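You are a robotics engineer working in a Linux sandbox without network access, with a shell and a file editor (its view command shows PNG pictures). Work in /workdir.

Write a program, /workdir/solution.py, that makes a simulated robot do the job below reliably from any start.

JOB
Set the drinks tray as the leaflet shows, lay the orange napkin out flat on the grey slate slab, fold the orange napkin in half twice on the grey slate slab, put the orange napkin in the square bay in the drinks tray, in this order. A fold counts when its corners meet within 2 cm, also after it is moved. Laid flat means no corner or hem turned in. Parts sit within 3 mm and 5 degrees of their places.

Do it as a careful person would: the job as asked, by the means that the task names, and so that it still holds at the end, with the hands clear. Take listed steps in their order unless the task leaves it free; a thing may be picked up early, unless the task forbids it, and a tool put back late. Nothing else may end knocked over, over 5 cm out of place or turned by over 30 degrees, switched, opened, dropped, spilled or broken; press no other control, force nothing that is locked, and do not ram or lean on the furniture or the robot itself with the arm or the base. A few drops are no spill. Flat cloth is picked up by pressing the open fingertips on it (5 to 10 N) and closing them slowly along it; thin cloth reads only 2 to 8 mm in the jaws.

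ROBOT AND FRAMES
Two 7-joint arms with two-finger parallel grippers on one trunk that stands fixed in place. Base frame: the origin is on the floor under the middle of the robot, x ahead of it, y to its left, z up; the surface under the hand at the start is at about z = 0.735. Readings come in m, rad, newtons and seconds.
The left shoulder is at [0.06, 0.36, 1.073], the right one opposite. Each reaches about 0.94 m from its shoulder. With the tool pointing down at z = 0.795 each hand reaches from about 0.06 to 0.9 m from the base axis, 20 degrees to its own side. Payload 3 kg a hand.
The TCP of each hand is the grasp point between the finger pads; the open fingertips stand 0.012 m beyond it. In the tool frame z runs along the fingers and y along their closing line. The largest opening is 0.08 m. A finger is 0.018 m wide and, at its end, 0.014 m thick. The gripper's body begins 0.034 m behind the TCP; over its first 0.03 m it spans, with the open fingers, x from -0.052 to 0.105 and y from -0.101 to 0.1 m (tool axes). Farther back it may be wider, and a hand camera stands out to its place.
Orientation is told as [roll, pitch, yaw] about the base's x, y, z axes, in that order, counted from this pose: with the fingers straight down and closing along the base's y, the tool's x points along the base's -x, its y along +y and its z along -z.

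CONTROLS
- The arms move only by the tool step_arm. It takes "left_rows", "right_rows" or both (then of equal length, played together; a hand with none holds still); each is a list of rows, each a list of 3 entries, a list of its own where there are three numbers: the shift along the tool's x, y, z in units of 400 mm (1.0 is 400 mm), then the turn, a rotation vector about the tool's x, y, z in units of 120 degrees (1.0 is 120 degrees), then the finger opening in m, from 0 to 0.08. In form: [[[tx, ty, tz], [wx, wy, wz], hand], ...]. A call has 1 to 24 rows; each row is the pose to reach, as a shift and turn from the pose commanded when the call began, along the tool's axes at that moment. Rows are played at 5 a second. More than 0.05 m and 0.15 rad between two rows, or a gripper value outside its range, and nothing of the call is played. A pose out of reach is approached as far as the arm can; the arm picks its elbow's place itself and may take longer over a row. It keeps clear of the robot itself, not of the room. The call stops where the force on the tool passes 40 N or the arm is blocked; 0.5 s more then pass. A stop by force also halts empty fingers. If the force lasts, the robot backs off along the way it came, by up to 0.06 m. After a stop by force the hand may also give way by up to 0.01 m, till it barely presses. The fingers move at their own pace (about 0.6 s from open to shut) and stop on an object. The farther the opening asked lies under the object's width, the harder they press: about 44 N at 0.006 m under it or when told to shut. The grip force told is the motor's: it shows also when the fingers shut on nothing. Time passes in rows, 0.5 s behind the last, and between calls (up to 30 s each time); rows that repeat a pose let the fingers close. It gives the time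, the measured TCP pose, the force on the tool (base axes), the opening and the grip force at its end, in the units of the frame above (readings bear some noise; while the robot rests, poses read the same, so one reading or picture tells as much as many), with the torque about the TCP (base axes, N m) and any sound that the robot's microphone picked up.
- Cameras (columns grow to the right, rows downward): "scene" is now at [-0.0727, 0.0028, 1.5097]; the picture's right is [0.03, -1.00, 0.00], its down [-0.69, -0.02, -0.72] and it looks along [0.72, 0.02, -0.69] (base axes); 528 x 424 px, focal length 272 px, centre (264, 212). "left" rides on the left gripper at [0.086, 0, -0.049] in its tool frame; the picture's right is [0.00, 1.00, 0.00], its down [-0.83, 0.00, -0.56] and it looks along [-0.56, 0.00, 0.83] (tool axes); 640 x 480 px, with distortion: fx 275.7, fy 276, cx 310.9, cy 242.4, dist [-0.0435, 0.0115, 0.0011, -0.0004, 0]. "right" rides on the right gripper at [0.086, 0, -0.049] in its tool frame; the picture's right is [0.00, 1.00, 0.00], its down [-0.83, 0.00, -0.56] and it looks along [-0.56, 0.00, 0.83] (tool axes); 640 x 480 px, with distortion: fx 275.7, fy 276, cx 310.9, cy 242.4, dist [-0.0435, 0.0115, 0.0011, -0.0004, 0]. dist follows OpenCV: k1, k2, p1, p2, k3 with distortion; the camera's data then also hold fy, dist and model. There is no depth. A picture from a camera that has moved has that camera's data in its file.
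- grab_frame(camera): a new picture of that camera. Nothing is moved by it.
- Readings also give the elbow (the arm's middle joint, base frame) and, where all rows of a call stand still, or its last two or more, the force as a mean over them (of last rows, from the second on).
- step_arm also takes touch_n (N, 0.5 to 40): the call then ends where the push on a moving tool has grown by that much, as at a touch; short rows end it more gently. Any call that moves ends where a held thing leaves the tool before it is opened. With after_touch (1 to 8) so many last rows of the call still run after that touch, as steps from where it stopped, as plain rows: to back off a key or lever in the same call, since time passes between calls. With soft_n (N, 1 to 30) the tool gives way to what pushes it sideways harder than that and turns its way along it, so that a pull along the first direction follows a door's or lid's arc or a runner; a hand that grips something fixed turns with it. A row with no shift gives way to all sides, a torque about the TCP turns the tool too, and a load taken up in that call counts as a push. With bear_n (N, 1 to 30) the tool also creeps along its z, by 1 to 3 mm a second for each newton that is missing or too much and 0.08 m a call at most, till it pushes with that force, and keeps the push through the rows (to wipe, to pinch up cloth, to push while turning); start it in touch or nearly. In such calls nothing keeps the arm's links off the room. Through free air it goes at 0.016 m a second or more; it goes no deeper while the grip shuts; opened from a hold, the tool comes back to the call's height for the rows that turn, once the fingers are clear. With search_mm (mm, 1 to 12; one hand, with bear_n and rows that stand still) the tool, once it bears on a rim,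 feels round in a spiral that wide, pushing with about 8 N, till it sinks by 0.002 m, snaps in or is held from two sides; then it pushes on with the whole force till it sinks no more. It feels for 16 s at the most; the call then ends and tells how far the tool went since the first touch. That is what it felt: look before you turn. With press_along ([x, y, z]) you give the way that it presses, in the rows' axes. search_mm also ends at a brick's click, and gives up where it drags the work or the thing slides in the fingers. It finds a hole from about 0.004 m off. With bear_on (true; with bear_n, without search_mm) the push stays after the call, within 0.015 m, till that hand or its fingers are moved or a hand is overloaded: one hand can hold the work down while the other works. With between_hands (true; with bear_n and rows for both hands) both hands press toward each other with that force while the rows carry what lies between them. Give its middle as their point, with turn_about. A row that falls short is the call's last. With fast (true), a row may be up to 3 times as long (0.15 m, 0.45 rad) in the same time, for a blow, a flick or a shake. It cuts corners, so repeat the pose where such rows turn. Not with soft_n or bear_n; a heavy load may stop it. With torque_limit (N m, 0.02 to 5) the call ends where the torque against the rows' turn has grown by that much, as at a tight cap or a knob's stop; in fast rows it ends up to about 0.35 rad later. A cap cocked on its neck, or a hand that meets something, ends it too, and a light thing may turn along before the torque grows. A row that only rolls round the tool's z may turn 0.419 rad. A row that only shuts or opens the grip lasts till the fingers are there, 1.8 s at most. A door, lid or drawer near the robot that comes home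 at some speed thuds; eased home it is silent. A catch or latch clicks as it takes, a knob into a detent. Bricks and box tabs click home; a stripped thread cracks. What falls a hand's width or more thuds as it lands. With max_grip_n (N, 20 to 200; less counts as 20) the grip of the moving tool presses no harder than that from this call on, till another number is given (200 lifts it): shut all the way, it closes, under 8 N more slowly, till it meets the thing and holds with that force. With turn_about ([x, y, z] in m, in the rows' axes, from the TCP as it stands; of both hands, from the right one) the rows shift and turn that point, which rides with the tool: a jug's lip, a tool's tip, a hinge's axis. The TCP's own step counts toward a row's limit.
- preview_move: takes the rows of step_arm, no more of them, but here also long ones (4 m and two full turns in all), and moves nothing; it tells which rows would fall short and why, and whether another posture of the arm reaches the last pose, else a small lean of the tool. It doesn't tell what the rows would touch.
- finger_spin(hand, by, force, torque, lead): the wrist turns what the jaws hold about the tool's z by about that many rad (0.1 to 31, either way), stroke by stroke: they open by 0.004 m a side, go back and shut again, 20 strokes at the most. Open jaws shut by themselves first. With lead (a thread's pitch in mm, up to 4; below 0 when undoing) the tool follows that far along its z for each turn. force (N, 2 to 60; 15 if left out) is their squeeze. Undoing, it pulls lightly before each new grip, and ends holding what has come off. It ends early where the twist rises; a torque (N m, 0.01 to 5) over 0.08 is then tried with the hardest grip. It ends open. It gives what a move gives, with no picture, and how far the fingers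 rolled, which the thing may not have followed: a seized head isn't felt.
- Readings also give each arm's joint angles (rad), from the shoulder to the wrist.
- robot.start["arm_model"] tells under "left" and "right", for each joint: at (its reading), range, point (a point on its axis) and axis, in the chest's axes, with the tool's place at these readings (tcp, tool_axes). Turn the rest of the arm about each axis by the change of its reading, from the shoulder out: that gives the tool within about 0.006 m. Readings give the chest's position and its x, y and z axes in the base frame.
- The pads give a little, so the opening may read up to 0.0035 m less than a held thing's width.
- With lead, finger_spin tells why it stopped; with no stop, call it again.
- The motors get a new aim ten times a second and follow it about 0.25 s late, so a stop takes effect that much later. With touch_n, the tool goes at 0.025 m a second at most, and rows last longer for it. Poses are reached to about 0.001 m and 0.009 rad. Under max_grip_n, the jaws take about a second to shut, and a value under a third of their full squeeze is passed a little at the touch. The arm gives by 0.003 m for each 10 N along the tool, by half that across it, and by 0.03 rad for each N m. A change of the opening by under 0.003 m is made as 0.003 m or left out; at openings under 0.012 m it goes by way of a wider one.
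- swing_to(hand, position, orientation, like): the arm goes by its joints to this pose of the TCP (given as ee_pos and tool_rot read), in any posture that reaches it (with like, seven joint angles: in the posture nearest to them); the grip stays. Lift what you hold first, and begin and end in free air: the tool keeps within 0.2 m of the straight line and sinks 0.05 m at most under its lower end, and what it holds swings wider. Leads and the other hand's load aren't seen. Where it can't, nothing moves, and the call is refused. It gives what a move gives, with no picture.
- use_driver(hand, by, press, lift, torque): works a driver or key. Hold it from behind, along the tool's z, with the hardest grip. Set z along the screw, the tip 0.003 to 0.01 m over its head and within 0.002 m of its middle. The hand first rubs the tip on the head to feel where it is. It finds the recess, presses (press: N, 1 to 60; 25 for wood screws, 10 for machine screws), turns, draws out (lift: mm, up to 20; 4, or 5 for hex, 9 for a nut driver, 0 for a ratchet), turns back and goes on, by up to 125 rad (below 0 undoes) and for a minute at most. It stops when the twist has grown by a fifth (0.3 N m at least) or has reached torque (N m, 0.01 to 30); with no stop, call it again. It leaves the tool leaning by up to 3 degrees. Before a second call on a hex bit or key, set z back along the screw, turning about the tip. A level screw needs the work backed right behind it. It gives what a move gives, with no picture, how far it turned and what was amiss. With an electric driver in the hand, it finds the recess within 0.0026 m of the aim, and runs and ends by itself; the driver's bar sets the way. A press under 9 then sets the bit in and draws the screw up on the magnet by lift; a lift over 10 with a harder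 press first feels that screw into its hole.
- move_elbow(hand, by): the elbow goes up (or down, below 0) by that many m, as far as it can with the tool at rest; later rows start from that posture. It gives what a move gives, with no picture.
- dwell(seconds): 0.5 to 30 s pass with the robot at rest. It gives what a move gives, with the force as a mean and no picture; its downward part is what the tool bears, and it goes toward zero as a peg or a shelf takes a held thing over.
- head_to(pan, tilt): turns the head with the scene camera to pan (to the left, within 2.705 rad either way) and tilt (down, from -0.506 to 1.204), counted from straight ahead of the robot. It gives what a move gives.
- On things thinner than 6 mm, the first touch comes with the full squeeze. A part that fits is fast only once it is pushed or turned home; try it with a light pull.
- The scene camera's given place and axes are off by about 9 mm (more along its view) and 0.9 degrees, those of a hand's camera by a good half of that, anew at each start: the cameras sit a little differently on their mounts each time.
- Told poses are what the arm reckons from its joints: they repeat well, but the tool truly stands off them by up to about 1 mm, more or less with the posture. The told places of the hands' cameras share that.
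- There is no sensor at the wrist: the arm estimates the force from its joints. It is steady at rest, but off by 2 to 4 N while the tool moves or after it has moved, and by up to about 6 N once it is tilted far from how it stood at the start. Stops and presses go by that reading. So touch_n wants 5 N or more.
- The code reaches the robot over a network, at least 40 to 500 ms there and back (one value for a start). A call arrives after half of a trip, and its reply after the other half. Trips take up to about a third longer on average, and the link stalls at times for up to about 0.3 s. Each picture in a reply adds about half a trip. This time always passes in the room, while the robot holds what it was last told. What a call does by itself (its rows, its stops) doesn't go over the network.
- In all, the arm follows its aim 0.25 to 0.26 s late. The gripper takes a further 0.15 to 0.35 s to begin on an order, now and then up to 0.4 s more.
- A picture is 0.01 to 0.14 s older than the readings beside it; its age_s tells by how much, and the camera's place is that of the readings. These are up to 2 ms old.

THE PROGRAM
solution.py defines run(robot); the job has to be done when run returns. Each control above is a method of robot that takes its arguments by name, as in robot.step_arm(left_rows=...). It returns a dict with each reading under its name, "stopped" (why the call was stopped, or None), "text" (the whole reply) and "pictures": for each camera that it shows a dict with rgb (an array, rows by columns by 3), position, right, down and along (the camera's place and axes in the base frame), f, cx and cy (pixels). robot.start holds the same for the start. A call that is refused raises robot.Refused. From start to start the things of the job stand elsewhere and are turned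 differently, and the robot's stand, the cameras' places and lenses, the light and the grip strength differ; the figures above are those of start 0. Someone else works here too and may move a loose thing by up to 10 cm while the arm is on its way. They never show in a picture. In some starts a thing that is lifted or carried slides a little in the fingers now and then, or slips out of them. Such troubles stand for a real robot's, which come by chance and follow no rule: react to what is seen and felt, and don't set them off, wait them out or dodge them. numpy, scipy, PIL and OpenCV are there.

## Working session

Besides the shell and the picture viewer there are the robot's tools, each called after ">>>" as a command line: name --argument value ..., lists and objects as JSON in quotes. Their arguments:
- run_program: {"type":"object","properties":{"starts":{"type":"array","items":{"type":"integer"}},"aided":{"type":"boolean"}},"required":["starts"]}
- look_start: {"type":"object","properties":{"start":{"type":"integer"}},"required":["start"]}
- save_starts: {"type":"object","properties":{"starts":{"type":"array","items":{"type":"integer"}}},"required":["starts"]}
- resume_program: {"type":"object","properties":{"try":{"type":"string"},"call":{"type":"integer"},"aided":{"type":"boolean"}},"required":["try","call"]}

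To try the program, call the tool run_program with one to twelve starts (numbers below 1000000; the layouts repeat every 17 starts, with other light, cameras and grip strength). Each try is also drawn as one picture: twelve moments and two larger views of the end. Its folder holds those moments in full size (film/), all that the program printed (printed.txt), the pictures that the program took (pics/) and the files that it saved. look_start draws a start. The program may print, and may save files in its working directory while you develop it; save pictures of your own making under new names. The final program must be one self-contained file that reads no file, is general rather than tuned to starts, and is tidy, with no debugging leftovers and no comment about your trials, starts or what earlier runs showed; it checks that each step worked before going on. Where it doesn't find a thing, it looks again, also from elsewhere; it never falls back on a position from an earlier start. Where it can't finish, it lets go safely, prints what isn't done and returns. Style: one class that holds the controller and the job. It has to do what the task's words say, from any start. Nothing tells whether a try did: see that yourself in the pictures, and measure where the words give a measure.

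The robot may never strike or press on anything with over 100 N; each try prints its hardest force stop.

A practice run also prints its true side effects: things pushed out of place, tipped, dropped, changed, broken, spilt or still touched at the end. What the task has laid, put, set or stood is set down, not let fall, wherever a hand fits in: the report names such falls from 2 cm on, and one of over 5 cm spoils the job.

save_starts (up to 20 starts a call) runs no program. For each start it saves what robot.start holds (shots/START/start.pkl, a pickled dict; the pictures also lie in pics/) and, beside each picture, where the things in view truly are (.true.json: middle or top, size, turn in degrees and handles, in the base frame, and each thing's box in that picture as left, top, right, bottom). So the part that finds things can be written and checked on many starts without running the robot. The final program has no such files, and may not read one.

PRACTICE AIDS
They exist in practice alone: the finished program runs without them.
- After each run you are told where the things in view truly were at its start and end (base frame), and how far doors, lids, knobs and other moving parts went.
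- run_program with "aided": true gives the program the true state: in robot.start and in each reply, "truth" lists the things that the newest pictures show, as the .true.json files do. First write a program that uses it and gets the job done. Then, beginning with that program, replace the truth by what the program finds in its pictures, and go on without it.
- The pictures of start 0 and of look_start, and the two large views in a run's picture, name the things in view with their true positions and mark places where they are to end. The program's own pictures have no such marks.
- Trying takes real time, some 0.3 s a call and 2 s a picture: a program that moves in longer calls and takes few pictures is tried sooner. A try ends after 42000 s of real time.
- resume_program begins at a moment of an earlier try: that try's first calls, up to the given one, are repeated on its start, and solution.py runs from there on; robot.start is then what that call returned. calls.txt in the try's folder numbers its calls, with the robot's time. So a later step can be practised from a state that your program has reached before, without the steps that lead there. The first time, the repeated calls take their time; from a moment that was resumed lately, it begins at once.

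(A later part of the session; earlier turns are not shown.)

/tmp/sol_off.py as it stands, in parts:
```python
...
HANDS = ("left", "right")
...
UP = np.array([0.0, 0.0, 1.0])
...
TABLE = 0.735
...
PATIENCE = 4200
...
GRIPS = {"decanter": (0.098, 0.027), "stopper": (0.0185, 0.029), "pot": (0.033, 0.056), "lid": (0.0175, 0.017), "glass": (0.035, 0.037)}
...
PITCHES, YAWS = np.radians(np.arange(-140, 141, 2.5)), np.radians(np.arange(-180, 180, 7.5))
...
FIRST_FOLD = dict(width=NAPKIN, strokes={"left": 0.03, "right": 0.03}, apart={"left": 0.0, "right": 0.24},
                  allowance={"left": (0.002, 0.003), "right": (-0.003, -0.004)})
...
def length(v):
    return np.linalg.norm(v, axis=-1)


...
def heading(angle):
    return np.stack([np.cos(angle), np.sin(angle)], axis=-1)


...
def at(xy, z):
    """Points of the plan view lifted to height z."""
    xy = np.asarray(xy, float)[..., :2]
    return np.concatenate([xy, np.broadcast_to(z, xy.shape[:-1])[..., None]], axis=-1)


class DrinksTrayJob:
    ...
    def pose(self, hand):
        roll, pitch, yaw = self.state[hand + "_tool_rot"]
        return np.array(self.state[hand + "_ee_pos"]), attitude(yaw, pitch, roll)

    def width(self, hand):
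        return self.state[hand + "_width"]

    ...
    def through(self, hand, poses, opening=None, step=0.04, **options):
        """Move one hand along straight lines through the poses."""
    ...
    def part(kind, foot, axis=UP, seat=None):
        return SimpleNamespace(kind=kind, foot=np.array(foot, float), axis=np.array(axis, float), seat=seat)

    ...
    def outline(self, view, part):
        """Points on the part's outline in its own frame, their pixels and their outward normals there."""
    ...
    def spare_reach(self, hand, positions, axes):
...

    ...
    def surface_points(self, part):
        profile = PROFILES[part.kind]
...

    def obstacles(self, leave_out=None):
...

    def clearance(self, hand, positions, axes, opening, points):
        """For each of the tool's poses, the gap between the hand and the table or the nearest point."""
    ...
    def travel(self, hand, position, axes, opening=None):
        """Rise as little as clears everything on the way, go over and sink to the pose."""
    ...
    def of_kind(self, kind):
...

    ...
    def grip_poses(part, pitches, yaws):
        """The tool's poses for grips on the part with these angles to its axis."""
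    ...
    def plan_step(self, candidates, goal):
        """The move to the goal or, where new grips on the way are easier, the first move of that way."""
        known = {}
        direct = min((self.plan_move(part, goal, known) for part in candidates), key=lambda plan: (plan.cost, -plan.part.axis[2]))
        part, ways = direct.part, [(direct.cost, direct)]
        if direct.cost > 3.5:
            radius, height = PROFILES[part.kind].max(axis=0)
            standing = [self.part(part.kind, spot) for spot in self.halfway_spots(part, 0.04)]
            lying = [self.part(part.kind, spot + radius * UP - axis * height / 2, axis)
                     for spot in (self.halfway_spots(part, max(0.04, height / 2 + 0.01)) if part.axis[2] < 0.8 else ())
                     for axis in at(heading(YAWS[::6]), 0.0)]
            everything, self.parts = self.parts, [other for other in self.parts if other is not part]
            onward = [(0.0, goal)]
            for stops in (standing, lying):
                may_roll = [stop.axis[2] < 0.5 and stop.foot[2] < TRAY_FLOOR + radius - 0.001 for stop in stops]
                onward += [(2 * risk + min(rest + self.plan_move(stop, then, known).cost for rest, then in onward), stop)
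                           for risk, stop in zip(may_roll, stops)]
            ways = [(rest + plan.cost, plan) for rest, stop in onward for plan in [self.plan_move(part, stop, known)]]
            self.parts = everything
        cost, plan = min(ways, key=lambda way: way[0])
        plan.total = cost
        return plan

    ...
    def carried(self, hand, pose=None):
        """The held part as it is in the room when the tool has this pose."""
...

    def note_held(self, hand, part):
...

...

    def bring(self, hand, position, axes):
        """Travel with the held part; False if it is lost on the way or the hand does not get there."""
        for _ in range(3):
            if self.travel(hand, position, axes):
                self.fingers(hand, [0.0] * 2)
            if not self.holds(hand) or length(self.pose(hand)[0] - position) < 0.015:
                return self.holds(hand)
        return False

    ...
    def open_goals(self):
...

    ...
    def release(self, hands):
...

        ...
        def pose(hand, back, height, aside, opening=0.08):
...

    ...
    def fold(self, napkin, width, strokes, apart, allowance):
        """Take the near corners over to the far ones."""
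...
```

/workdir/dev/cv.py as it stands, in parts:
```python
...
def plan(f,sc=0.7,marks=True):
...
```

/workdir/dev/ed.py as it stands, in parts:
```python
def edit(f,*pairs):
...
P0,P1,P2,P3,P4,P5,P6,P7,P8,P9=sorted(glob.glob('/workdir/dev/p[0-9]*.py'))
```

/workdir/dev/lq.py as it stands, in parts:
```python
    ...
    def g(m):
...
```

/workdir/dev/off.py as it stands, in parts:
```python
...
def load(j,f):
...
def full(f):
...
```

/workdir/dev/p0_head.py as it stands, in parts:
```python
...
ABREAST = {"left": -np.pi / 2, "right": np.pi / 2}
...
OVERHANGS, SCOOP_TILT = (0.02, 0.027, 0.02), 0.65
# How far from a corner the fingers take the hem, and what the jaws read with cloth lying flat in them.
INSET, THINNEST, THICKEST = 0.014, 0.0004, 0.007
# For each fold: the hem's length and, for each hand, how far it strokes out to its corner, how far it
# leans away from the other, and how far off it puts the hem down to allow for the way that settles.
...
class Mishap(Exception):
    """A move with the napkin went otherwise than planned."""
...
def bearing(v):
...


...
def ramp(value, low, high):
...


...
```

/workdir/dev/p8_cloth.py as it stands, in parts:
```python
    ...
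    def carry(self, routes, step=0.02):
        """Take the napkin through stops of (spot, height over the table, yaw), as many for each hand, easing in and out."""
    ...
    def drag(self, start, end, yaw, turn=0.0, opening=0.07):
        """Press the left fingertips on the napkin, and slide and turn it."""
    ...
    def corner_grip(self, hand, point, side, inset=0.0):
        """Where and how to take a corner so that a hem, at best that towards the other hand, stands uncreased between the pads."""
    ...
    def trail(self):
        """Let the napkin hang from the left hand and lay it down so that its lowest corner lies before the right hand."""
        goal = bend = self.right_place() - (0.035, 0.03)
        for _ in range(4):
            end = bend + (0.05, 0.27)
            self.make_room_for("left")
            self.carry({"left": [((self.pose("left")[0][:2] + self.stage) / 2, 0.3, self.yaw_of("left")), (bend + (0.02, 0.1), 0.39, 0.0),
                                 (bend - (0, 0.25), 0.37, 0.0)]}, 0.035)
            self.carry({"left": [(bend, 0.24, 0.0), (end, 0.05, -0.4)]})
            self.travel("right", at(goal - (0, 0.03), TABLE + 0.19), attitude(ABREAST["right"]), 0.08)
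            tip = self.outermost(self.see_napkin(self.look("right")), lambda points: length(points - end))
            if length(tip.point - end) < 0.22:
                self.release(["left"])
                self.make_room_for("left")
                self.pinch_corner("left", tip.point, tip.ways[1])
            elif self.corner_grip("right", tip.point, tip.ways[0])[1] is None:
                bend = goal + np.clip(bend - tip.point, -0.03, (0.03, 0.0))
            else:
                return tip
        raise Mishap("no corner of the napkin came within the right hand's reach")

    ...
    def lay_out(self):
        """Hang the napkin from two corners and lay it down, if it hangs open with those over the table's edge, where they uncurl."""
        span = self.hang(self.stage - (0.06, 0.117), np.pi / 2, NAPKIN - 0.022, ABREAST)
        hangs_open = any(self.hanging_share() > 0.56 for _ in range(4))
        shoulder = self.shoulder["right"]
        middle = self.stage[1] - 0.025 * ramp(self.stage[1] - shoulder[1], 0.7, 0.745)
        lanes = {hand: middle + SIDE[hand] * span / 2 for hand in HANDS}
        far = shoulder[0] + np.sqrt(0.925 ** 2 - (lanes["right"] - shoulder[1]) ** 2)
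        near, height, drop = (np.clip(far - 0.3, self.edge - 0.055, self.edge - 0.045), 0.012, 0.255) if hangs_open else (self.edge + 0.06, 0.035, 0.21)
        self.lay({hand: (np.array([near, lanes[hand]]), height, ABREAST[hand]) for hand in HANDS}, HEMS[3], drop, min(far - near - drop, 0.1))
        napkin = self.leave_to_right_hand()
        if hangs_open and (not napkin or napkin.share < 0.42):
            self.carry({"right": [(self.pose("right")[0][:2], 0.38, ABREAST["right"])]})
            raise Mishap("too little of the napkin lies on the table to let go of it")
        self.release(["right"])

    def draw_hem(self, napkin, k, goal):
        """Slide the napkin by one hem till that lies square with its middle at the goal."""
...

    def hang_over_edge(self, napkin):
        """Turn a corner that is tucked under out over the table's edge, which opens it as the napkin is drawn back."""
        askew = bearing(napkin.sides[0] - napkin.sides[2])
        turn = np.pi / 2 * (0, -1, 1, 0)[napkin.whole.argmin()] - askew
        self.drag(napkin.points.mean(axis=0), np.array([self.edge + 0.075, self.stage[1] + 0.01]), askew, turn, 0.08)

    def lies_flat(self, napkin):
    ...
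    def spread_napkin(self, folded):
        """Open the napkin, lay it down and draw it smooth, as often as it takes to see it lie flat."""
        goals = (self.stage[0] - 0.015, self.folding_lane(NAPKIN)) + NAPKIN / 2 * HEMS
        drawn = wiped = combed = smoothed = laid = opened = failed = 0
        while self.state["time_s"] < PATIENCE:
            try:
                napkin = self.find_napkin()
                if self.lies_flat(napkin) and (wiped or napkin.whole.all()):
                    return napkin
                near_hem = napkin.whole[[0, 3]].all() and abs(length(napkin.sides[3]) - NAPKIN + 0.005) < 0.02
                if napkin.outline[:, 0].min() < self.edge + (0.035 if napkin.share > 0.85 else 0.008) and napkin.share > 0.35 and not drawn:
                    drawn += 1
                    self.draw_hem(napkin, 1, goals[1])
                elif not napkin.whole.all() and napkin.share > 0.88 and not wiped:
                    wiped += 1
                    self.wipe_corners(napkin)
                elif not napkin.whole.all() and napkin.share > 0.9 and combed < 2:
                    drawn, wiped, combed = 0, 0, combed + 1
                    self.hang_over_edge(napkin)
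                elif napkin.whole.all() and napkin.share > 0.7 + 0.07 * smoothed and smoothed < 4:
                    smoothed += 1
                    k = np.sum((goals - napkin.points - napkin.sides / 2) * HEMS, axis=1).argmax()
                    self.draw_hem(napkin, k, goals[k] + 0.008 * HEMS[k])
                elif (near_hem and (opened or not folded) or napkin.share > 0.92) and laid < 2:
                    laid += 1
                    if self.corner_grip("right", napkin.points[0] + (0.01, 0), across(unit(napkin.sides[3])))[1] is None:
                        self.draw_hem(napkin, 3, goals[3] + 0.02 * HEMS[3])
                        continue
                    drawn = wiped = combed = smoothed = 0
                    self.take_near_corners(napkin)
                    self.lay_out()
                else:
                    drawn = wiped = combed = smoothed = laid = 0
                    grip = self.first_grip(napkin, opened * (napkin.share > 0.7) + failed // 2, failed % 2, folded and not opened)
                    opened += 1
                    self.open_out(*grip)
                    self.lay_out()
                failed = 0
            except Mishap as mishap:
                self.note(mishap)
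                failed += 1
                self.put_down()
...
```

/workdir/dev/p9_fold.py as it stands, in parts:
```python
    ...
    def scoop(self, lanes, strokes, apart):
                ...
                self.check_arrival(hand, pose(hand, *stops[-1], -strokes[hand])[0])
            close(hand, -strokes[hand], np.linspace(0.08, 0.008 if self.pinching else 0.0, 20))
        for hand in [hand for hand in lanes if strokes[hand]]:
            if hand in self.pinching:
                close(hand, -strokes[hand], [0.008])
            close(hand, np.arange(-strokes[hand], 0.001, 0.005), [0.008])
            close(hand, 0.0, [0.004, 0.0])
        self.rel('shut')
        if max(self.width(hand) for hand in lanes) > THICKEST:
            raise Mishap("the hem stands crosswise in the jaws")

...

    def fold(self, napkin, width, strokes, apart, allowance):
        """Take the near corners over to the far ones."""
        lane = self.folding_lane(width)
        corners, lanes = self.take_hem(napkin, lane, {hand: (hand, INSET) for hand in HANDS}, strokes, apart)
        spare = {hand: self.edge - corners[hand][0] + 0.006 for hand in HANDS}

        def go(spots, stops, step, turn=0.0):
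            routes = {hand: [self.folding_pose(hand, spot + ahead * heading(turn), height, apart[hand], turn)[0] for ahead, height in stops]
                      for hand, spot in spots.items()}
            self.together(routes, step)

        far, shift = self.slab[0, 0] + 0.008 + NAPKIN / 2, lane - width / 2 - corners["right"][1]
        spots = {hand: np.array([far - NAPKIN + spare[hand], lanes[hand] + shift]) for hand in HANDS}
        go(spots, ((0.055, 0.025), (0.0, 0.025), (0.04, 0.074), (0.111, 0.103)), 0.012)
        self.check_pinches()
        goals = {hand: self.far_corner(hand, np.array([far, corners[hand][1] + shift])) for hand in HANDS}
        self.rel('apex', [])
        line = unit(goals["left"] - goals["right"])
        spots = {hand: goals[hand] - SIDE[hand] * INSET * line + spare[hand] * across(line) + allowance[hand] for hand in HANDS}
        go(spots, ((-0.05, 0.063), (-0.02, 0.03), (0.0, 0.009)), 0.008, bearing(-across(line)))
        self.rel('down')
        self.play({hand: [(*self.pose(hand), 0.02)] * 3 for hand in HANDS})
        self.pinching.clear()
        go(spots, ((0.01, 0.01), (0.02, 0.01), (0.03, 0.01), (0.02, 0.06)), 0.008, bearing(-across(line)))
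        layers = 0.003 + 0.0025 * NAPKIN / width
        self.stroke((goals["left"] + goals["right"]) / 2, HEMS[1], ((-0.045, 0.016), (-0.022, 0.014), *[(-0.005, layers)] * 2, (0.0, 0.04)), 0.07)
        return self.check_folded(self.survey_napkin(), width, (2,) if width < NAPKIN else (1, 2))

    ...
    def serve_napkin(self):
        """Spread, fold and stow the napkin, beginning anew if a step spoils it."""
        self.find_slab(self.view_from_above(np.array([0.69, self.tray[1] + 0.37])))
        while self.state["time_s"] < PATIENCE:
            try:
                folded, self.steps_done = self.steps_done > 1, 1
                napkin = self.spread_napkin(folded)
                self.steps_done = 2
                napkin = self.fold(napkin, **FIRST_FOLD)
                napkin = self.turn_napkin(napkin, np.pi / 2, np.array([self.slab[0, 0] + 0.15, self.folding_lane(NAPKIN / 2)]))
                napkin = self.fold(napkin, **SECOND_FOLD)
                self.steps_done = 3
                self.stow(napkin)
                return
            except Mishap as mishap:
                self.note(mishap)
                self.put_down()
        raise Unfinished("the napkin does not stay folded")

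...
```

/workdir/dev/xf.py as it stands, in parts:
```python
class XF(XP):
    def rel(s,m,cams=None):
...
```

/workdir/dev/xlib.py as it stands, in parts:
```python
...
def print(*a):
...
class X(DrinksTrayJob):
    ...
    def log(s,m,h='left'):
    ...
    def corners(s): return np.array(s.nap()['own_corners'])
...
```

View /workdir/v/a.png

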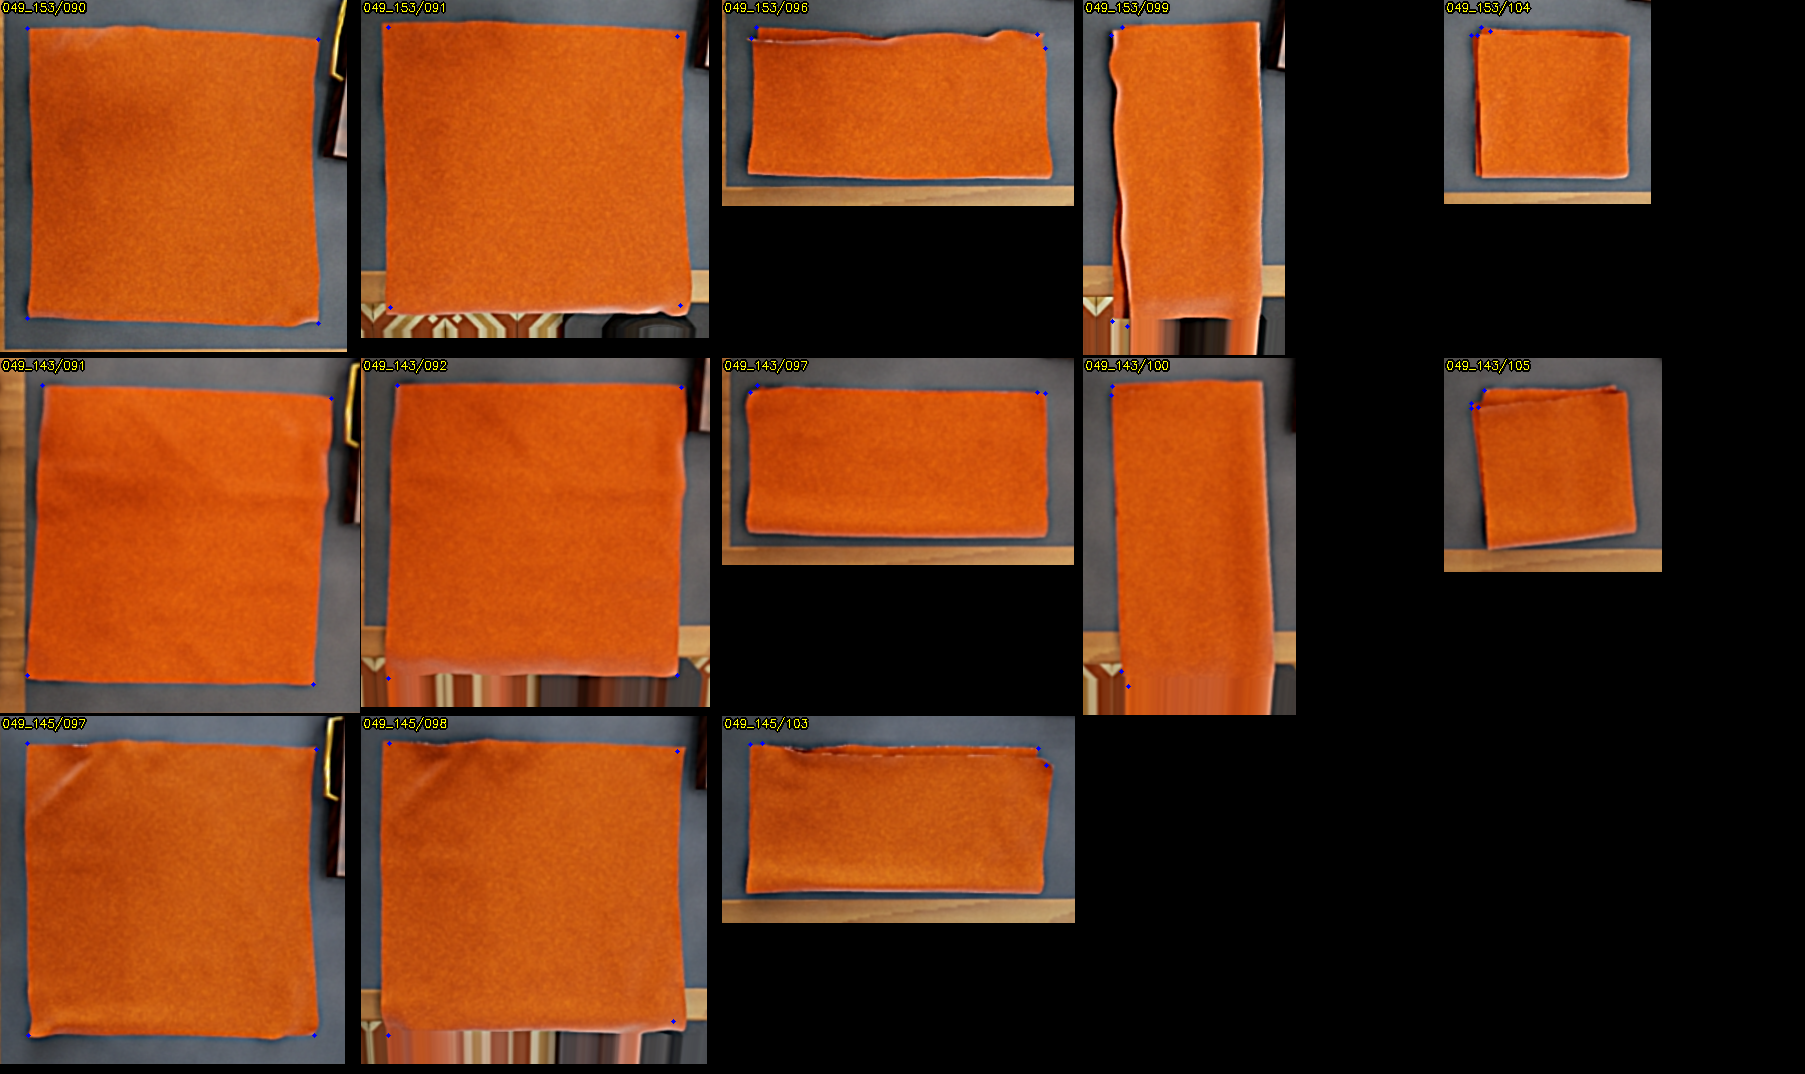

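```bash
cd /workdir; cat > dev/t_w.py <<'E'
# jaw readings in fold 1 against corner depth and the gap after the fold
import sys,glob,re,ast,numpy as np
rows=[]
for pre in sys.argv[1:]:
  for f in sorted(glob.glob(f'/workdir/runs/{pre}*/log.txt')):
    L=open(f).read().split('\n'); lastC=None
    for i,l in enumerate(L):
        if l.startswith('C ') and '[[' in l: lastC=l
        if l.startswith('REL shut left') and lastC and float(re.search(r'open ([\d.]+)',lastC)[1])>.8:
            nxt=[m for m in L[i:i+40] if m.startswith('C ')]; ap=[m for m in L[i:i+12] if m.startswith('REL apex')]
            if not nxt or len(ap)<2 or float(re.search(r'open ([\d.]+)',nxt[0])[1])>.6: continue
            C0=np.array(ast.literal_eval(re.search(r'\[\[.*\]\]',lastC)[0])); C1=np.array(ast.literal_eval(re.search(r'\[\[.*\]\]',nxt[0])[0]))
            near=np.argsort(C0[:,0])[:2]; far=np.argsort(C0[:,0])[2:]
            near=near[np.argsort(-C0[near,1])]; far=far[np.argsort(-C0[far,1])]
            for k,h in enumerate(('left','right')):
                w=float(L[i+k].split()[3]); wa=float(ap[k].split()[3]); rel=ast.literal_eval(re.search(r'\[.*\]',L[i+k])[0])
                d=C1[near[k]]-C1[far[k]]
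                rows.append((h,w,wa,rel[0] if rel else None,C0[near[k]][[0,2]].tolist(),d.tolist(),round(np.linalg.norm(d)),f.split('/')[-2].replace('start','')))
for r in sorted(rows,key=lambda r:(r[0],r[1])): print(*r)
E
python3 dev/t_w.py 041 043 049 | cut -c1-110
```

```text
left 1.6 1.6 [12, 0, 16] [493, -4] [-1, 0, 1] 1 041_127
left 1.6 1.6 [13, 0, 23] [502, -17] [-2, 0, 10] 10 041_127
left 1.7 1.7 [17, 0, 16] [503, -12] [-3, -2, 15] 15 041_123
left 1.7 1.7 [16, 0, 17] [501, -15] [-2, 0, 10] 10 043_135
left 1.7 1.7 [16, 0, 17] [502, -12] [-9, -5, 3] 11 043_138
left 1.7 1.7 [19, 0, 2] [500, 1] [-8, 4, 4] 10 049_146
left 1.7 1.7 [13, 1, 22] [494, -10] [4, 1, 2] 5 049_151
left 1.8 1.8 [10, 0, 17] [492, -3] [0, -6, 0] 6 041_118
left 1.8 1.8 [17, 1, 17] [503, -14] [-9, 3, 10] 14 041_118
left 1.8 1.8 [14, 0, 15] [494, -3] [-10, 2, 1] 10 041_119
left 1.8 1.8 [16, 0, 17] [499, -12] [-4, -4, 8] 10 041_119
left 1.8 1.8 [18, 0, 16] [490, -1] [3, 3, 2] 5 041_120
left 1.8 1.8 [13, 0, 20] [491, -3] [3, -6, 3] 7 041_121
left 1.8 1.8 [16, 0, 19] [493, -11] [-3, 2, 3] 5 041_126
left 1.8 1.8 [13, -1, 18] [504, -13] [-2, 6, 8] 10 041_128
left 1.8 1.8 [14, -1, 16] [502, -16] [-3, -8, 14] 16 041_128
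left 1.8 1.8 [16, 0, 13] [495, 0] [-7, -2, 1] 7 043_130
left 1.8 1.8 [16, -1, 18] [500, -13] [-9, 1, 9] 13 043_136
left 1.8 1.8 [13, -1, 17] [491, -7] [0, 1, 3] 3 043_139
left 1.8 1.8 [17, 0, 18] [491, 3] [-4, 2, 0] 4 043_141
left 1.8 1.8 [18, 0, 18] [491, -1] [-6, 7, 3] 10 049_143
left 1.8 1.8 [12, 0, 19] [498, -12] [-4, -2, 5] 7 049_144
left 1.8 1.8 [13, 0, 18] [492, 3] [-3, 6, 0] 7 049_148
left 1.8 1.8 [15, 0, 18] [491, -4] [0, -2, 0] 2 049_152
left 1.9 1.9 [17, 0, 16] [494, -9] [-6, 0, 3] 7 041_124
left 1.9 1.9 [16, 0, 19] [502, -15] [0, 0, 9] 9 043_131
left 1.9 1.9 [14, 0, 21] [492, -1] [-7, 4, 0] 8 043_132
left 1.9 1.9 [15, 0, 17] [502, -15] [-9, 1, 0] 9 043_140
left 1.9 1.9 [10, 0, 22] [492, -7] [1, -11, 0] 11 049_145
left 1.9 1.9 [10, 1, 18] [490, 4] [-5, -5, 2] 7 049_145
left 2.0 2.0 [20, 1, -5] [509, -9] [-20, -3, 13] 24 041_126
left 2.0 2.0 [19, 0, -7] [499, -12] [-7, -1, 12] 14 041_126
left 2.0 1.7 [13, 0, 14] [495, -5] [1, -7, 0] 7 041_129
left 2.0 2.0 [23, -6, -3] [493, -17] [-18, 9, 11] 23 043_134
left 2.0 2.0 [15, 0, 14] [497, -4] [-4, -7, 3] 9 043_134
left 2.1 1.8 [16, 0, 14] [499, -12] [-6, 1, 8] 10 041_120
left 2.1 2.1 [16, 0, 0] [507, -18] [-20, 4, 14] 25 041_124
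left 2.1 2.1 [32, 16, 15] [490, -4] [9, 31, 0] 32 043_138
left 2.2 2.2 [19, 0, -4] [501, -15] [-10, 5, 13] 17 049_153
left 2.3 1.9 [18, 1, 14] [492, 3] [-6, 5, -7] 10 043_140
left 2.4 2.1 [20, -1, 2] [498, -23] [-12, 3, 17] 21 049_147
left 10.4 10.3 [27, -23, 10] [501, -16] [-13, 32, 14] 37 041_121
right 1.6 1.6 [15, 0, 17] [502, -12] [1, -4, 9] 10 041_127
right 1.6 1.6 [12, -1, 20] [498, -12] [-2, -6, 6] 9 041_127
right 1.6 1.6 [0, -1, 14] [487, 1] [9, 9, 3] 13 043_134
right 1.7 1.7 [3, 0, 23] [493, -12] [0, -6, 6] 8 041_123
right 1.7 1.7 [16, 1, 11] [496, 13] [-4, -4, 4] 7 041_129
right 1.7 1.7 [7, 6, 30] [493, -8] [9, 1, 0] 9 043_135
right 1.7 1.7 [18, 0, 17] [496, -10] [-3, -9, 3] 10 043_138
right 1.7 1.7 [15, -1, 24] [492, -1] [-4, -3, 2] 5 049_151
right 1.8 1.8 [16, 1, 18] [502, -12] [0, -3, 8] 9 041_118
right 1.8 1.8 [12, 1, 20] [500, -13] [0, -3, 10] 10 041_118
right 1.8 1.8 [12, 0, 16] [496, 7] [8, -1, 1] 8 041_119
right 1.8 1.8 [11, 0, 19] [491, -4] [-2, 0, 5] 5 041_119
right 1.8 1.8 [12, 0, 19] [503, -16] [8, -1, 7] 11 041_120
right 1.8 1.8 [9, 0, 21] [494, -4] [3, 8, 1] 9 041_120
right 1.8 1.8 [4, -1, 26] [492, -7] [9, 2, 0] 9 041_126
right 1.8 1.8 [12, 0, 20] [499, -8] [-6, 0, 20] 21 041_126
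right 1.8 1.8 [8, 0, 24] [502, -16] [18, 9, 10] 22 041_128
right 1.8 1.8 [13, -1, 16] [495, 9] [-1, -7, 0] 7 043_130
right 1.8 1.8 [10, 1, 20] [497, -13] [6, 2, 7] 9 043_136
right 1.8 1.8 [11, 0, 22] [501, -14] [3, 0, 3] 4 043_141
right 1.8 1.8 [7, -1, 21] [494, -5] [1, 7, 6] 9 049_143
right 1.8 1.8 [10, 0, 21] [502, -14] [-3, -4, 11] 12 049_144
right 1.8 1.8 [11, 0, 18] [501, -1] [-3, 1, 2] 4 049_147
right 1.8 1.8 [13, -1, 25] [492, -4] [-4, 4, 6] 8 049_148
right 1.8 1.8 [11, 0, 23] [497, -13] [-3, -7, 1] 8 049_152
right 1.9 1.9 [16, 1, -3] [502, -15] [2, 0, 15] 15 041_124
right 1.9 1.9 [11, 2, 24] [498, -13] [11, 2, 7] 13 043_131
right 1.9 1.9 [7, -1, 20] [504, -17] [0, 0, 11] 11 043_132
right 1.9 1.8 [15, 0, 14] [504, -11] [7, -5, 9] 12 043_139
right 1.9 1.9 [9, 0, 16] [502, -13] [1, 6, 13] 14 043_140
right 1.9 1.9 [13, 0, 1] [506, -20] [-11, 0, 8] 14 043_140
right 1.9 1.9 [32, -3, 16] [505, -15] [-16, -7, 11] 21 049_145
right 1.9 1.9 [15, 0, 24] [491, 10] [4, -5, 1] 6 049_145
right 1.9 1.9 [10, 0, 19] [498, -11] [-7, -2, 5] 9 049_146
right 1.9 1.9 [-4, -12, 28] [503, -17] [13, 7, 13] 20 049_153
right 2.0 2.0 [19, -1, 1] [502, -15] [0, -17, 17] 24 041_121
right 2.0 2.0 [17, -1, 0] [500, -15] [-4, -6, 12] 14 041_126
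right 2.0 2.0 [7, 0, 20] [491, -9] [-5, -6, 0] 8 043_134
right 2.1 2.1 [18, 0, 2] [501, -17] [2, 2, 13] 13 041_124
right 2.1 2.1 [17, 0, 2] [500, -14] [-5, -5, 17] 18 041_128
right 6.7 6.5 [-13, -12, -23] [503, -14] [2, 47, 1] 47 043_138
right 10.3 8.6 [-3, -17, -27] [504, -18] [-14, 52, 1] 54 041_121
```

```bash
cd /workdir
rm -rf dev/bak049; mkdir dev/bak049; cp dev/p*.py dev/tail.py dev/bak049/; cat dev/ed.py dev/build.sh dev/x24.py dev/x20.py dev/smoke.sh; sed -n 1,40p dev/off.py | cut -c1-220; rm -rf runs/049_*/pics runs/043_*/pics; du -sh runs; find runs -type f | wc -l
```

```text
def edit(f,*pairs):
    s=open(f).read()
    for a,b in pairs:
        assert s.count(a)==1,(f,a,s.count(a)); s=s.replace(a,b)
    open(f,'w').write(s)
def swap(f,start,end,new):
    s=open(f).read(); a=s.index(start); b=s.index(end,a) if end else len(s); open(f,'w').write(s[:a]+new+s[b:])
import glob
P0,P1,P2,P3,P4,P5,P6,P7,P8,P9=sorted(glob.glob('/workdir/dev/p[0-9]*.py'))
#!/bin/bash
cd /workdir
if [ -z "$1" ]; then cat dev/p[0-9]*.py dev/tail.py | sed '/^ *self\.\(rel\|note\)(/d; s/except Mishap as mishap/except Mishap/' > solution.py; else cat dev/p[0-9]*.py dev/xlib.py $(for f in "$@"; do echo dev/$f; done) > solution.py; fi
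python3 dev/lint.py
class XT(XF):
    def survey_napkin(s):
        s.t1=getattr(s,'t1',s.state['time_s'])
        if s.state['time_s']-s.t1>1500: raise Unfinished('time')
        return super().survey_napkin()
    def find_bay(s,h):
        s.tag='findbay'; r=super().find_bay(h); s.tag='mid'; return r
    def spread_napkin(s,f):
        n=super().spread_napkin(f)
        if not hasattr(s,'forced') and int(s.robot.start['left_ee_pos'][0]*1e4)%3==0:
            s.forced=1; print('NOTE forced'); n.whole[1+int(s.robot.start['left_ee_pos'][1]*1e4)%2]=False
            try: s.hang_over_edge(n)
            except Mishap as e: s.note(e)
            return super().spread_napkin(False)
        return n
@guarded
def run(robot):
    XT(robot).run(); print('END')
class XT(XF):
    def survey_napkin(s):
        s.t1=getattr(s,'t1',s.state['time_s'])
        if s.state['time_s']-s.t1>1700: raise Unfinished('time')
        return super().survey_napkin()
    def find_bay(s,h):
        s.tag='findbay'; r=super().find_bay(h); s.tag='mid'; return r
@guarded
def run(robot):
    XT(robot).run(); print('END')
#!/bin/bash
cd /workdir
H=0 SEE=1 FLAT=1 PATCH='J=DrinksTrayJob; J.check_folded=lambda s,n,w,*k:n; J.slide_out=lambda s,n,l,o:{"right":np.array([.497,.2]),"left":np.array([.497,.46])}; tn=J.turn_napkin; J.turn_napkin=lambda s,n,t,g:n; fc=J.far_corner; J.far_corner=lambda s,h,p:p' timeout 500 python3 dev/mock.py runs/020_start36/243top.pkl | tail -2; grep -A12 CRASH /tmp/mock/log.txt | head -30; grep MISHAP /tmp/mock/log.txt | cut -c1-120 | sed 's/\] .*//' | sort | uniq -c
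H=0 SEE=1 PATCH='XF.ROUNDS=3' timeout 500 python3 dev/mock.py runs/020_start36/{235,242,243}top.pkl | tail -1; grep -A12 CRASH /tmp/mock/log.txt | head -30; grep MISHAP /tmp/mock/log.txt | cut -c1-120 | sed 's/\] .*//' | sort | uniq -c
import glob,pickle,sys,os
src=''.join(open(f).read() for f in sorted(glob.glob('/workdir/dev/p[0-9]*.py')))
open('/tmp/sol_off.py','w').write(src)
exec(compile(src,'/tmp/sol_off.py','exec'),globals())
np.set_printoptions(precision=4,suppress=True,linewidth=200)
SURVEY=[0,1,19,3,5,6,24,9,10,28,12,13]
def job():
    return DrinksTrayJob(SimpleNamespace(start=pickle.load(open('/workdir/shots/0/start.pkl','rb'))))
def load(j,f):
    d=pickle.load(open(f,'rb')); j.state.update(d['st'])
    if 'mount' in d: j.mount=d['mount']
    v=j.view_of(d.get('cam','right'),d['pic']); v.truth=d.get('truth'); v.raw=d['pic']['rgb']; v.d=d; return v
def truth(vs,name):
    o={}
    for v in vs:
        for t in v.truth:
            if t['name'].endswith(name): o[str(t)]=t
    return list(o.values())
def save(ims,cols,out='/workdir/v/a.png',sc=1):
    ims=[np.clip(i,0,255).astype(np.uint8) for i in ims]
    ims=[np.dstack([i]*3) if i.ndim==2 else i for i in ims]
    H=max(i.shape[0] for i in ims);W=max(i.shape[1] for i in ims)
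    ims=[cv2.copyMakeBorder(i,0,H-i.shape[0]+1,0,W-i.shape[1]+1,0) for i in ims]
    while len(ims)%cols: ims.append(ims[0]*0)
    im=np.vstack([np.hstack(ims[i:i+cols]) for i in range(0,len(ims),cols)])[:,:,::-1]
    if sc!=1: im=cv2.resize(im,None,fx=sc,fy=sc,interpolation=cv2.INTER_AREA if sc<1 else cv2.INTER_CUBIC)
    cv2.imwrite(out,im)
def label(im,t):
    im=np.ascontiguousarray(np.clip(im,0,255).astype(np.uint8)); cv2.putText(im,t,(2,11),0,0.38,(0,0,0),3); cv2.putText(im,t,(2,11),0,0.38,(255,255,0),1); return im
NAMES={'decanter':'decanter','stopper':'glass stopper','pot':'olive pot','lid':'pot lid','glass':'liqueur glass','ring':'stopper ring'}
def trueparts(j,vs):
    return [j.part(k,[*t['centre'][:2],t['foot_top_z'][0]]) for k,n in NAMES.items() for t in truth(vs,n)]
def survey(s):
    cal=pickle.load(open('/workdir/dev/cal.pkl','rb'))
    j=job(); j.mount=cal[s][0]; j.tray=cal[s][1]['right']
    vs=[load(j,f) for f in sorted(glob.glob(f'/workdir/runs/006_start{s}/*.pkl'))]
    j.balance_colours(vs[:5]); j.balance_colours(vs[5:8])
    return j,vs
def full(f):
    j=job(); d=pickle.load(open(f,'rb'))
3.4G	runs
4609
```

```bash
cd /workdir; cat > /tmp/e1.py <<'E'
exec(open('/workdir/dev/ed.py').read())
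edit(P6,
('''    def bring(self, hand, position, axes):
        """Travel with the held part; False if it is lost on the way or the hand does not get there."""
        for _ in range(3):
            if self.travel(hand, position, axes):
''','''    def skim(self, hand, position):
        """Carry a part just taken off the table low over it, away from the edge, as far as a straight way is free."""
        (here, axes), points, load = self.pose(hand), self.obstacles(), self.surface_points(self.carried(hand))
        if load[:, 2].min() > TABLE + 0.004:
            return None
        start, centre = here + 0.012 * UP, load.mean(axis=0)
        shifts = at(heading(YAWS[::2])[:, None] * np.arange(0.01, 0.2, 0.01)[:, None], 0.0).reshape(-1, 3)
        room = np.min([self.clearance(hand, start + shifts, np.tile(axes, (len(shifts), 1, 1)), self.width(hand), points),
                       length((centre + shifts)[:, None, :2] - points[:, :2]).min(axis=1) - length((load - centre)[:, :2]).max(),
                       self.spare_reach(hand, start + shifts, axes)], axis=0)
        ends = start + np.vstack([np.zeros(3), shifts[np.cumprod(room.reshape(len(YAWS[::2]), -1) > 0.011, axis=1).ravel() > 0]])
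        end = ends[np.argmin(length(ends - position) - 2 * np.minimum(ends[:, 0], position[0] - 0.05))]
        return self.through(hand, [(start, axes), (start, axes), (end, axes)], step=0.02)

    def bring(self, hand, position, axes):
        """Travel with the held part; False if it is lost on the way or the hand does not get there."""
        for _ in range(3):
            if self.skim(hand, position) or self.travel(hand, position, axes):
'''),
('''key=lambda plan: (plan.cost, -plan.part.axis[2]))''','''key=lambda plan: (plan.cost - 6 * min(plan.part.foot[0], 0.66), -plan.part.axis[2]))'''))
E
python3 /tmp/e1.py; cat > dev/t_skim.py <<'E'
# plans the whole tray offline and tells where the low carry ends
exec(open('/workdir/dev/off.py').read())
import time
for r in sys.argv[1:]:
    f=sorted(glob.glob(f'/workdir/runs/{r}/*tdecanter.pkl'))[0]
    j,v=full(f); j.parts=v.d['parts']; j.tray=v.d['tray']; j.held={h:None for h in HANDS}; out=[]
    for g in j.open_goals():
        c=[p for p in j.of_kind(g.kind) if p.seat is None]
        if not c: out.append('none'); continue
        p=j.plan_step(c,g); pos,ax=[q[0] for q in j.grip_poses(p.part,p.pitch,p.take)]
        j.pose=lambda h:(pos,ax); j.width=lambda h:GRIPS[g.kind][1]; j.parts=[q for q in j.parts if q is not p.part]; j.note_held(p.hand,p.part)
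        got=[]; j.through=lambda h,ps,**k:got.append(ps[-1][0]); t=time.time()
        j.skim(p.hand,j.grip_poses(p.goal,p.pitch,p.put)[0][0]+0.033*UP); j.held[p.hand]=None
        out.append(f"{g.kind[0]}{p.cost:.1f}{'' if p.goal is g else 'R'} {pos[0]*100:.0f}>{(got or [pos])[0][0]*100:.0f}"); j.parts.append(g)
    print(r[-3:],' | '.join(out),round(time.time()-t,2))
E
timeout 550 python3 dev/t_skim.py 049_start14{2,3,4,5,6,7,8,9} 049_start15{0,1,2,3} 2>&1 | cut -c1-220
```

```text
142 d1.1 87>73 | s2.4 67>74 | p1.0R 66>72 | l1.1R 57>71 | g1.8 61>64 | g1.6 60>69 | g1.5 61>65 | g1.1 59>64 | g1.7 57>63 | g1.1 54>67 0.1
143 d1.1 81>79 | s2.4 84>84 | p1.1 72>72 | l1.2 60>79 | g1.7 65>84 | g1.2 63>65 | g1.5 62>66 | g1.1 56>65 | g1.1 56>65 | g1.1 56>69 0.1
144 d1.3 91>84 | s2.8 62>67 | p1.1 77>75 | l1.2 69>76 | g2.3 63>66 | g1.9 60>65 | g1.5 60>65 | g1.1 55>74 | g1.1 55>67 | g1.1 53>62 0.09
145 d1.1 89>78 | s2.4 70>84 | p1.0R 65>74 | l1.1R 57>73 | g2.9 64>67 | g2.4 60>66 | g1.8 56>70 | g1.1 56>66 | g1.6 56>66 | g2.4 62>67 0.06
146 d1.2 89>84 | s2.5 85>83 | p1.1 63>70 | l1.2 59>65 | g2.1 91>86 | g1.5 64>66 | g1.5 62>66 | g1.1 62>66 | g1.0 55>66 | g1.1 53>65 0.06
147 d1.1 81>80 | s2.4 74>79 | p1.0 67>71 | l1.2 58>73 | g1.6 61>65 | g1.1 60>70 | g1.5 60>65 | g1.1 57>65 | g1.0 53>66 | g1.1 53>67 0.1
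148 d1.3 91>91 | s2.3 81>81 | p1.1 65>78 | l1.2 57>66 | g1.6 66>82 | g1.1 61>65 | g1.5 61>63 | g1.1 57>62 | g1.0 57>62 | g1.1 54>62 0.1
149 d1.0 84>82 | s2.3 75>84 | p2.8 56>74 | l1.8 52>66 | g3.9 64>66 | g2.3 61>66 | g2.3 72>83 | g1.2 54>67 | g1.5 64>64 | g1.1 61>66 0.04
150 d1.4 92>90 | s2.4 84>87 | p1.0 65>65 | l1.2 57>66 | g2.1 63>66 | g1.5 64>66 | g1.6 60>65 | g1.1 58>68 | g1.0 56>67 | g1.1 54>63 0.08
151 d1.1 86>83 | s2.5 75>82 | p1.1 67>78 | l1.2 57>75 | g1.7 62>76 | g1.2 58>65 | g1.5 56>65 | g1.1 56>66 | g1.0 56>65 | g1.1 55>65 0.06
152 d1.1 82>83 | none | p1.1 66>69 | l1.2 58>68 | g1.9 62>69 | g1.5 62>65 | g1.6 61>65 | g1.1 60>64 | g1.1 58>66 | g1.1 56>72 0.09
153 d1.1 86>81 | s2.4 75>72 | p1.1R 63>70 | l2.3 57>70 | g3.0 61>62 | g2.5 60>64 | g1.8 60>65 | g1.1 57>70 | g1.5 53>67 | g2.3 54>73 0.03
```

```bash
cd /workdir; grep -n "skim" dev/p*.py | cut -c1-160; grep -h "^SURVEY" runs/049_start14[2-5]/log.txt | head -3 | cut -c1-420; grep -n '"ring"' dev/p[1-9]*.py | cut -c1-200; python3 - <<'E'
exec(open('/workdir/dev/off.py').read())
for r in (142,143,144):
    f=sorted(glob.glob(f'/workdir/runs/049_start{r}/*tdecanter.pkl'))[0]
    d=pickle.load(open(f,'rb')); print([(p.kind,p.foot.round(3).tolist()) for p in d['parts'] if p.kind in('ring','stopper')])
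E
```

```text
dev/p6_tray.py:220:    def skim(self, hand, position):
dev/p6_tray.py:237:            if self.skim(hand, position) or self.travel(hand, position, axes):
SURVEY 72.6 [0.7834 0.0272 1.4584] pot(0.66,-0.31)0.88 lid(0.57,-0.29)0.67 gla(0.60,0.16)0.73 gla(0.57,-0.04)0.72 gla(0.59,-0.19)0.70 gla(0.61,-0.13)0.70 gla(0.61,0.06)0.66 gla(0.54,0.06)0.66 dec(0.87,-0.25)0.58 sto(0.67,-0.23)0.63
SURVEY 389.5 [0.7835 0.0272 1.4586] dec(0.74,0.07)0.00 sto(0.74,0.07)0.00 pot(0.84,0.06)0.00 lid(0.84,0.06)0.00 gla(0.60,0.16)0.72 gla(0.57,-0.04)0.71 gla(0.61,-0.13)0.67 gla(0.59,-0.19)0.66 gla(0.54,0.06)0.66 gla(0.61,0.06)0.65 rin(0.68,-0.23)0.72
SURVEY 642.7 [0.7831 0.0272 1.4594] dec(0.74,0.07)0.00 sto(0.74,0.07)0.00 pot(0.84,0.06)0.00 lid(0.84,0.06)0.00 gla(0.86,0.13)0.00 gla(0.86,0.18)0.00 gla(0.79,0.13)0.00 gla(0.80,0.19)0.00 gla(0.73,0.14)0.00 rin(0.68,-0.23)0.71 gla(0.90,0.20)0.28
dev/p4_partvision.py:191:            if {kind, other.kind} != {"stopper", "ring"}:
dev/p4_partvision.py:212:            score[:, length(places - self.middle(other)[:2]) < PROFILES[other.kind][:, 0].max() + (0.012 if other.kind != "ring" else -1)] = 0
dev/p6_tray.py:185:        hidden = PROFILES["ring"][-1, 1] if part.kind == "stopper" and upright else 0.0
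[('stopper', [0.675, -0.225, 0.735])]
[('stopper', [0.84, -0.354, 0.735])]
[('stopper', [0.617, -0.218, 0.735]), ('ring', [0.738, -0.343, 0.735])]
```

```bash
cd /workdir; cat > /tmp/e2.py <<'E'
exec(open('/workdir/dev/ed.py').read())
edit(P6,
('''        if load[:, 2].min() > TABLE + 0.004:
            return None
        start, centre = here + 0.012 * UP, load.mean(axis=0)''','''        if load[:, 2].min() > TABLE + 0.004 or self.held[hand].kind == "stopper":
            return None
        start, centre = here + 0.02 * UP, load.mean(axis=0)'''),
('''"""Carry a part just taken off the table low over it, away from the edge, as far as a straight way is free."""''',
 '''"""Carry a part just taken off the bare table low over it, away from the edge, as far as a straight way is free."""'''))
edit(P0,
('''# How far from a corner the fingers take the hem, and what the jaws read with cloth lying flat in them.
INSET, THINNEST, THICKEST = 0.014, 0.0004, 0.007
''','''# How far from a corner the fingers take the hem.
INSET = 0.014
# What the jaws read at least on cloth, on a single hem that is doubled over, and on hems that stand crosswise.
THINNEST, DOUBLED, CROSSWISE = 0.0004, 0.00195, 0.007
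'''))
edit(P8,
('''            elif self.corner_grip("right", tip.point, tip.ways[0])[1] is None:
''','''            elif tip.point[0] < self.edge + 0.012 or self.corner_grip("right", tip.point, tip.ways[0])[1] is None:
'''),
('''            raise Mishap("too little of the napkin lies on the table to let go of it")
''','''            raise Mishap("too little of the napkin lies on the table to let go of it")
        if hangs_open and napkin.share < 0.62:
            self.carry({"right": [((near + 0.02 + 0.08 * ramp(napkin.share, 0.62, 0.52), lanes["right"]), 0.02, ABREAST["right"])]}, 0.01)
'''),
('''    def hang_over_edge(self, napkin):
        """Turn a corner that is tucked under out over the table's edge, which opens it as the napkin is drawn back."""
        askew = bearing(napkin.sides[0] - napkin.sides[2])
        turn = np.pi / 2 * (0, -1, 1, 0)[napkin.whole.argmin()] - askew
        self.drag(napkin.points.mean(axis=0), np.array([self.edge + 0.075, self.stage[1] + 0.01]), askew, turn, 0.08)
''','''    def turn_over_edge(self, napkin, quarters):
        """Turn the open napkin and slide it out over the table's edge, which opens tucked corners as it is drawn back."""
        askew = bearing(napkin.sides[0] - napkin.sides[2])
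        self.drag(napkin.points.mean(axis=0), np.array([self.edge + 0.075, self.stage[1] + 0.01]), askew, quarters * np.pi / 2 - askew, 0.08)
'''),
('''        """Open the napkin, lay it down and draw it smooth, as often as it takes to see it lie flat."""
''','''        """Open the napkin, lay it down and draw it smooth, as often as it takes to see it lie flat.

        The hem by which it was held stays creased and would droop over the table's edge, so that is turned to the right.
        """
'''),
('''        drawn = wiped = combed = smoothed = laid = opened = failed = 0
''','''        drawn = wiped = combed = smoothed = turned = laid = opened = failed = 0
'''),
('''                if self.lies_flat(napkin) and (wiped or napkin.whole.all()):
                    return napkin
''','''                flat = self.lies_flat(napkin) and (wiped or napkin.whole.all())
                if flat and turned:
                    return napkin
'''),
('''                if napkin.outline[:, 0].min() < self.edge + (0.035 if napkin.share > 0.85 else 0.008) and napkin.share > 0.35 and not drawn:
''','''                if flat:
                    drawn, wiped, smoothed, turned = 0, 0, 0, 1
                    self.turn_over_edge(napkin, 1)
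                elif napkin.outline[:, 0].min() < self.edge + (0.035 if napkin.share > 0.85 else 0.008) and napkin.share > 0.35 and not drawn:
'''),
('''                    self.hang_over_edge(napkin)
''','''                    self.turn_over_edge(napkin, (0, -1, 1, 0)[napkin.whole.argmin()])
'''),
('''                    drawn = wiped = combed = smoothed = 0
''','''                    drawn = wiped = combed = smoothed = turned = 0
'''),
('''                    drawn = wiped = combed = smoothed = laid = 0
''','''                    drawn = wiped = combed = smoothed = turned = laid = 0
'''))
edit(P9,('> THICKEST:','> CROSSWISE:'))
E
python3 /tmp/e2.py; grep -n "turned" dev/p0_head.py dev/p8_cloth.py | cut -c1-140
```

```text
dev/p0_head.py:131:def turned(axes, rotvec):
dev/p8_cloth.py:367:        The hem by which it was held stays creased and would droop over the table's edge, so that is turned to the right
dev/p8_cloth.py:370:        drawn = wiped = combed = smoothed = turned = laid = opened = failed = 0
dev/p8_cloth.py:375:                if flat and turned:
dev/p8_cloth.py:379:                    drawn, wiped, smoothed, turned = 0, 0, 0, 1
dev/p8_cloth.py:399:                    drawn = wiped = combed = smoothed = turned = 0
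dev/p8_cloth.py:403:                    drawn = wiped = combed = smoothed = turned = laid = 0
```

```bash
cd /workdir; cat > /tmp/e3.py <<'E'
exec(open('/workdir/dev/ed.py').read())
s=open(P8).read()
for a,b in (('smoothed = turned','smoothed = rotated'),('flat and turned','flat and rotated'),('smoothed, turned = ','smoothed, rotated = ')): s=s.replace(a,b)
open(P8,'w').write(s)
edit(P9,
('''    def fold(self, napkin, width, strokes, apart, allowance):
''','''    def fold(self, napkin, width, strokes, apart, allowance, thickest=CROSSWISE):
'''),
('''        spare = {hand: self.edge - corners[hand][0] + 0.006 for hand in HANDS}
''','''        if max(self.width(hand) for hand in HANDS) > thickest:
            self.release(HANDS)
            raise Mishap("the hem is doubled over in the jaws")
        spare = {hand: self.edge - corners[hand][0] + 0.006 for hand in HANDS}
'''),
('''        while self.state["time_s"] < PATIENCE:
            try:
                folded, self.steps_done''','''        limits = itertools.cycle((DOUBLED, DOUBLED, CROSSWISE))
        while self.state["time_s"] < PATIENCE:
            try:
                folded, self.steps_done'''),
('''self.fold(napkin, **FIRST_FOLD)''','''self.fold(napkin, **FIRST_FOLD, thickest=next(limits))'''))
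E
python3 /tmp/e3.py; sed -i 's/hang_over_edge/turn_over_edge/g' dev/xf.py dev/lq.py; dev/build.sh xp.py xf.py x20.py; dev/smoke.sh 2>/dev/null | head -20
```

```text
ok 145 calls 466 s
      2 MISHAP the hem is doubled over in the jaws ['f', 'fold'
ok 640 calls 1720 s
     10 MISHAP the hands do not get hold of the napkin's hem ['f', 'fold', 'take_hem'
     32 MISHAP the napkin's hem does not lie along the table's edge ['slide_out'
```

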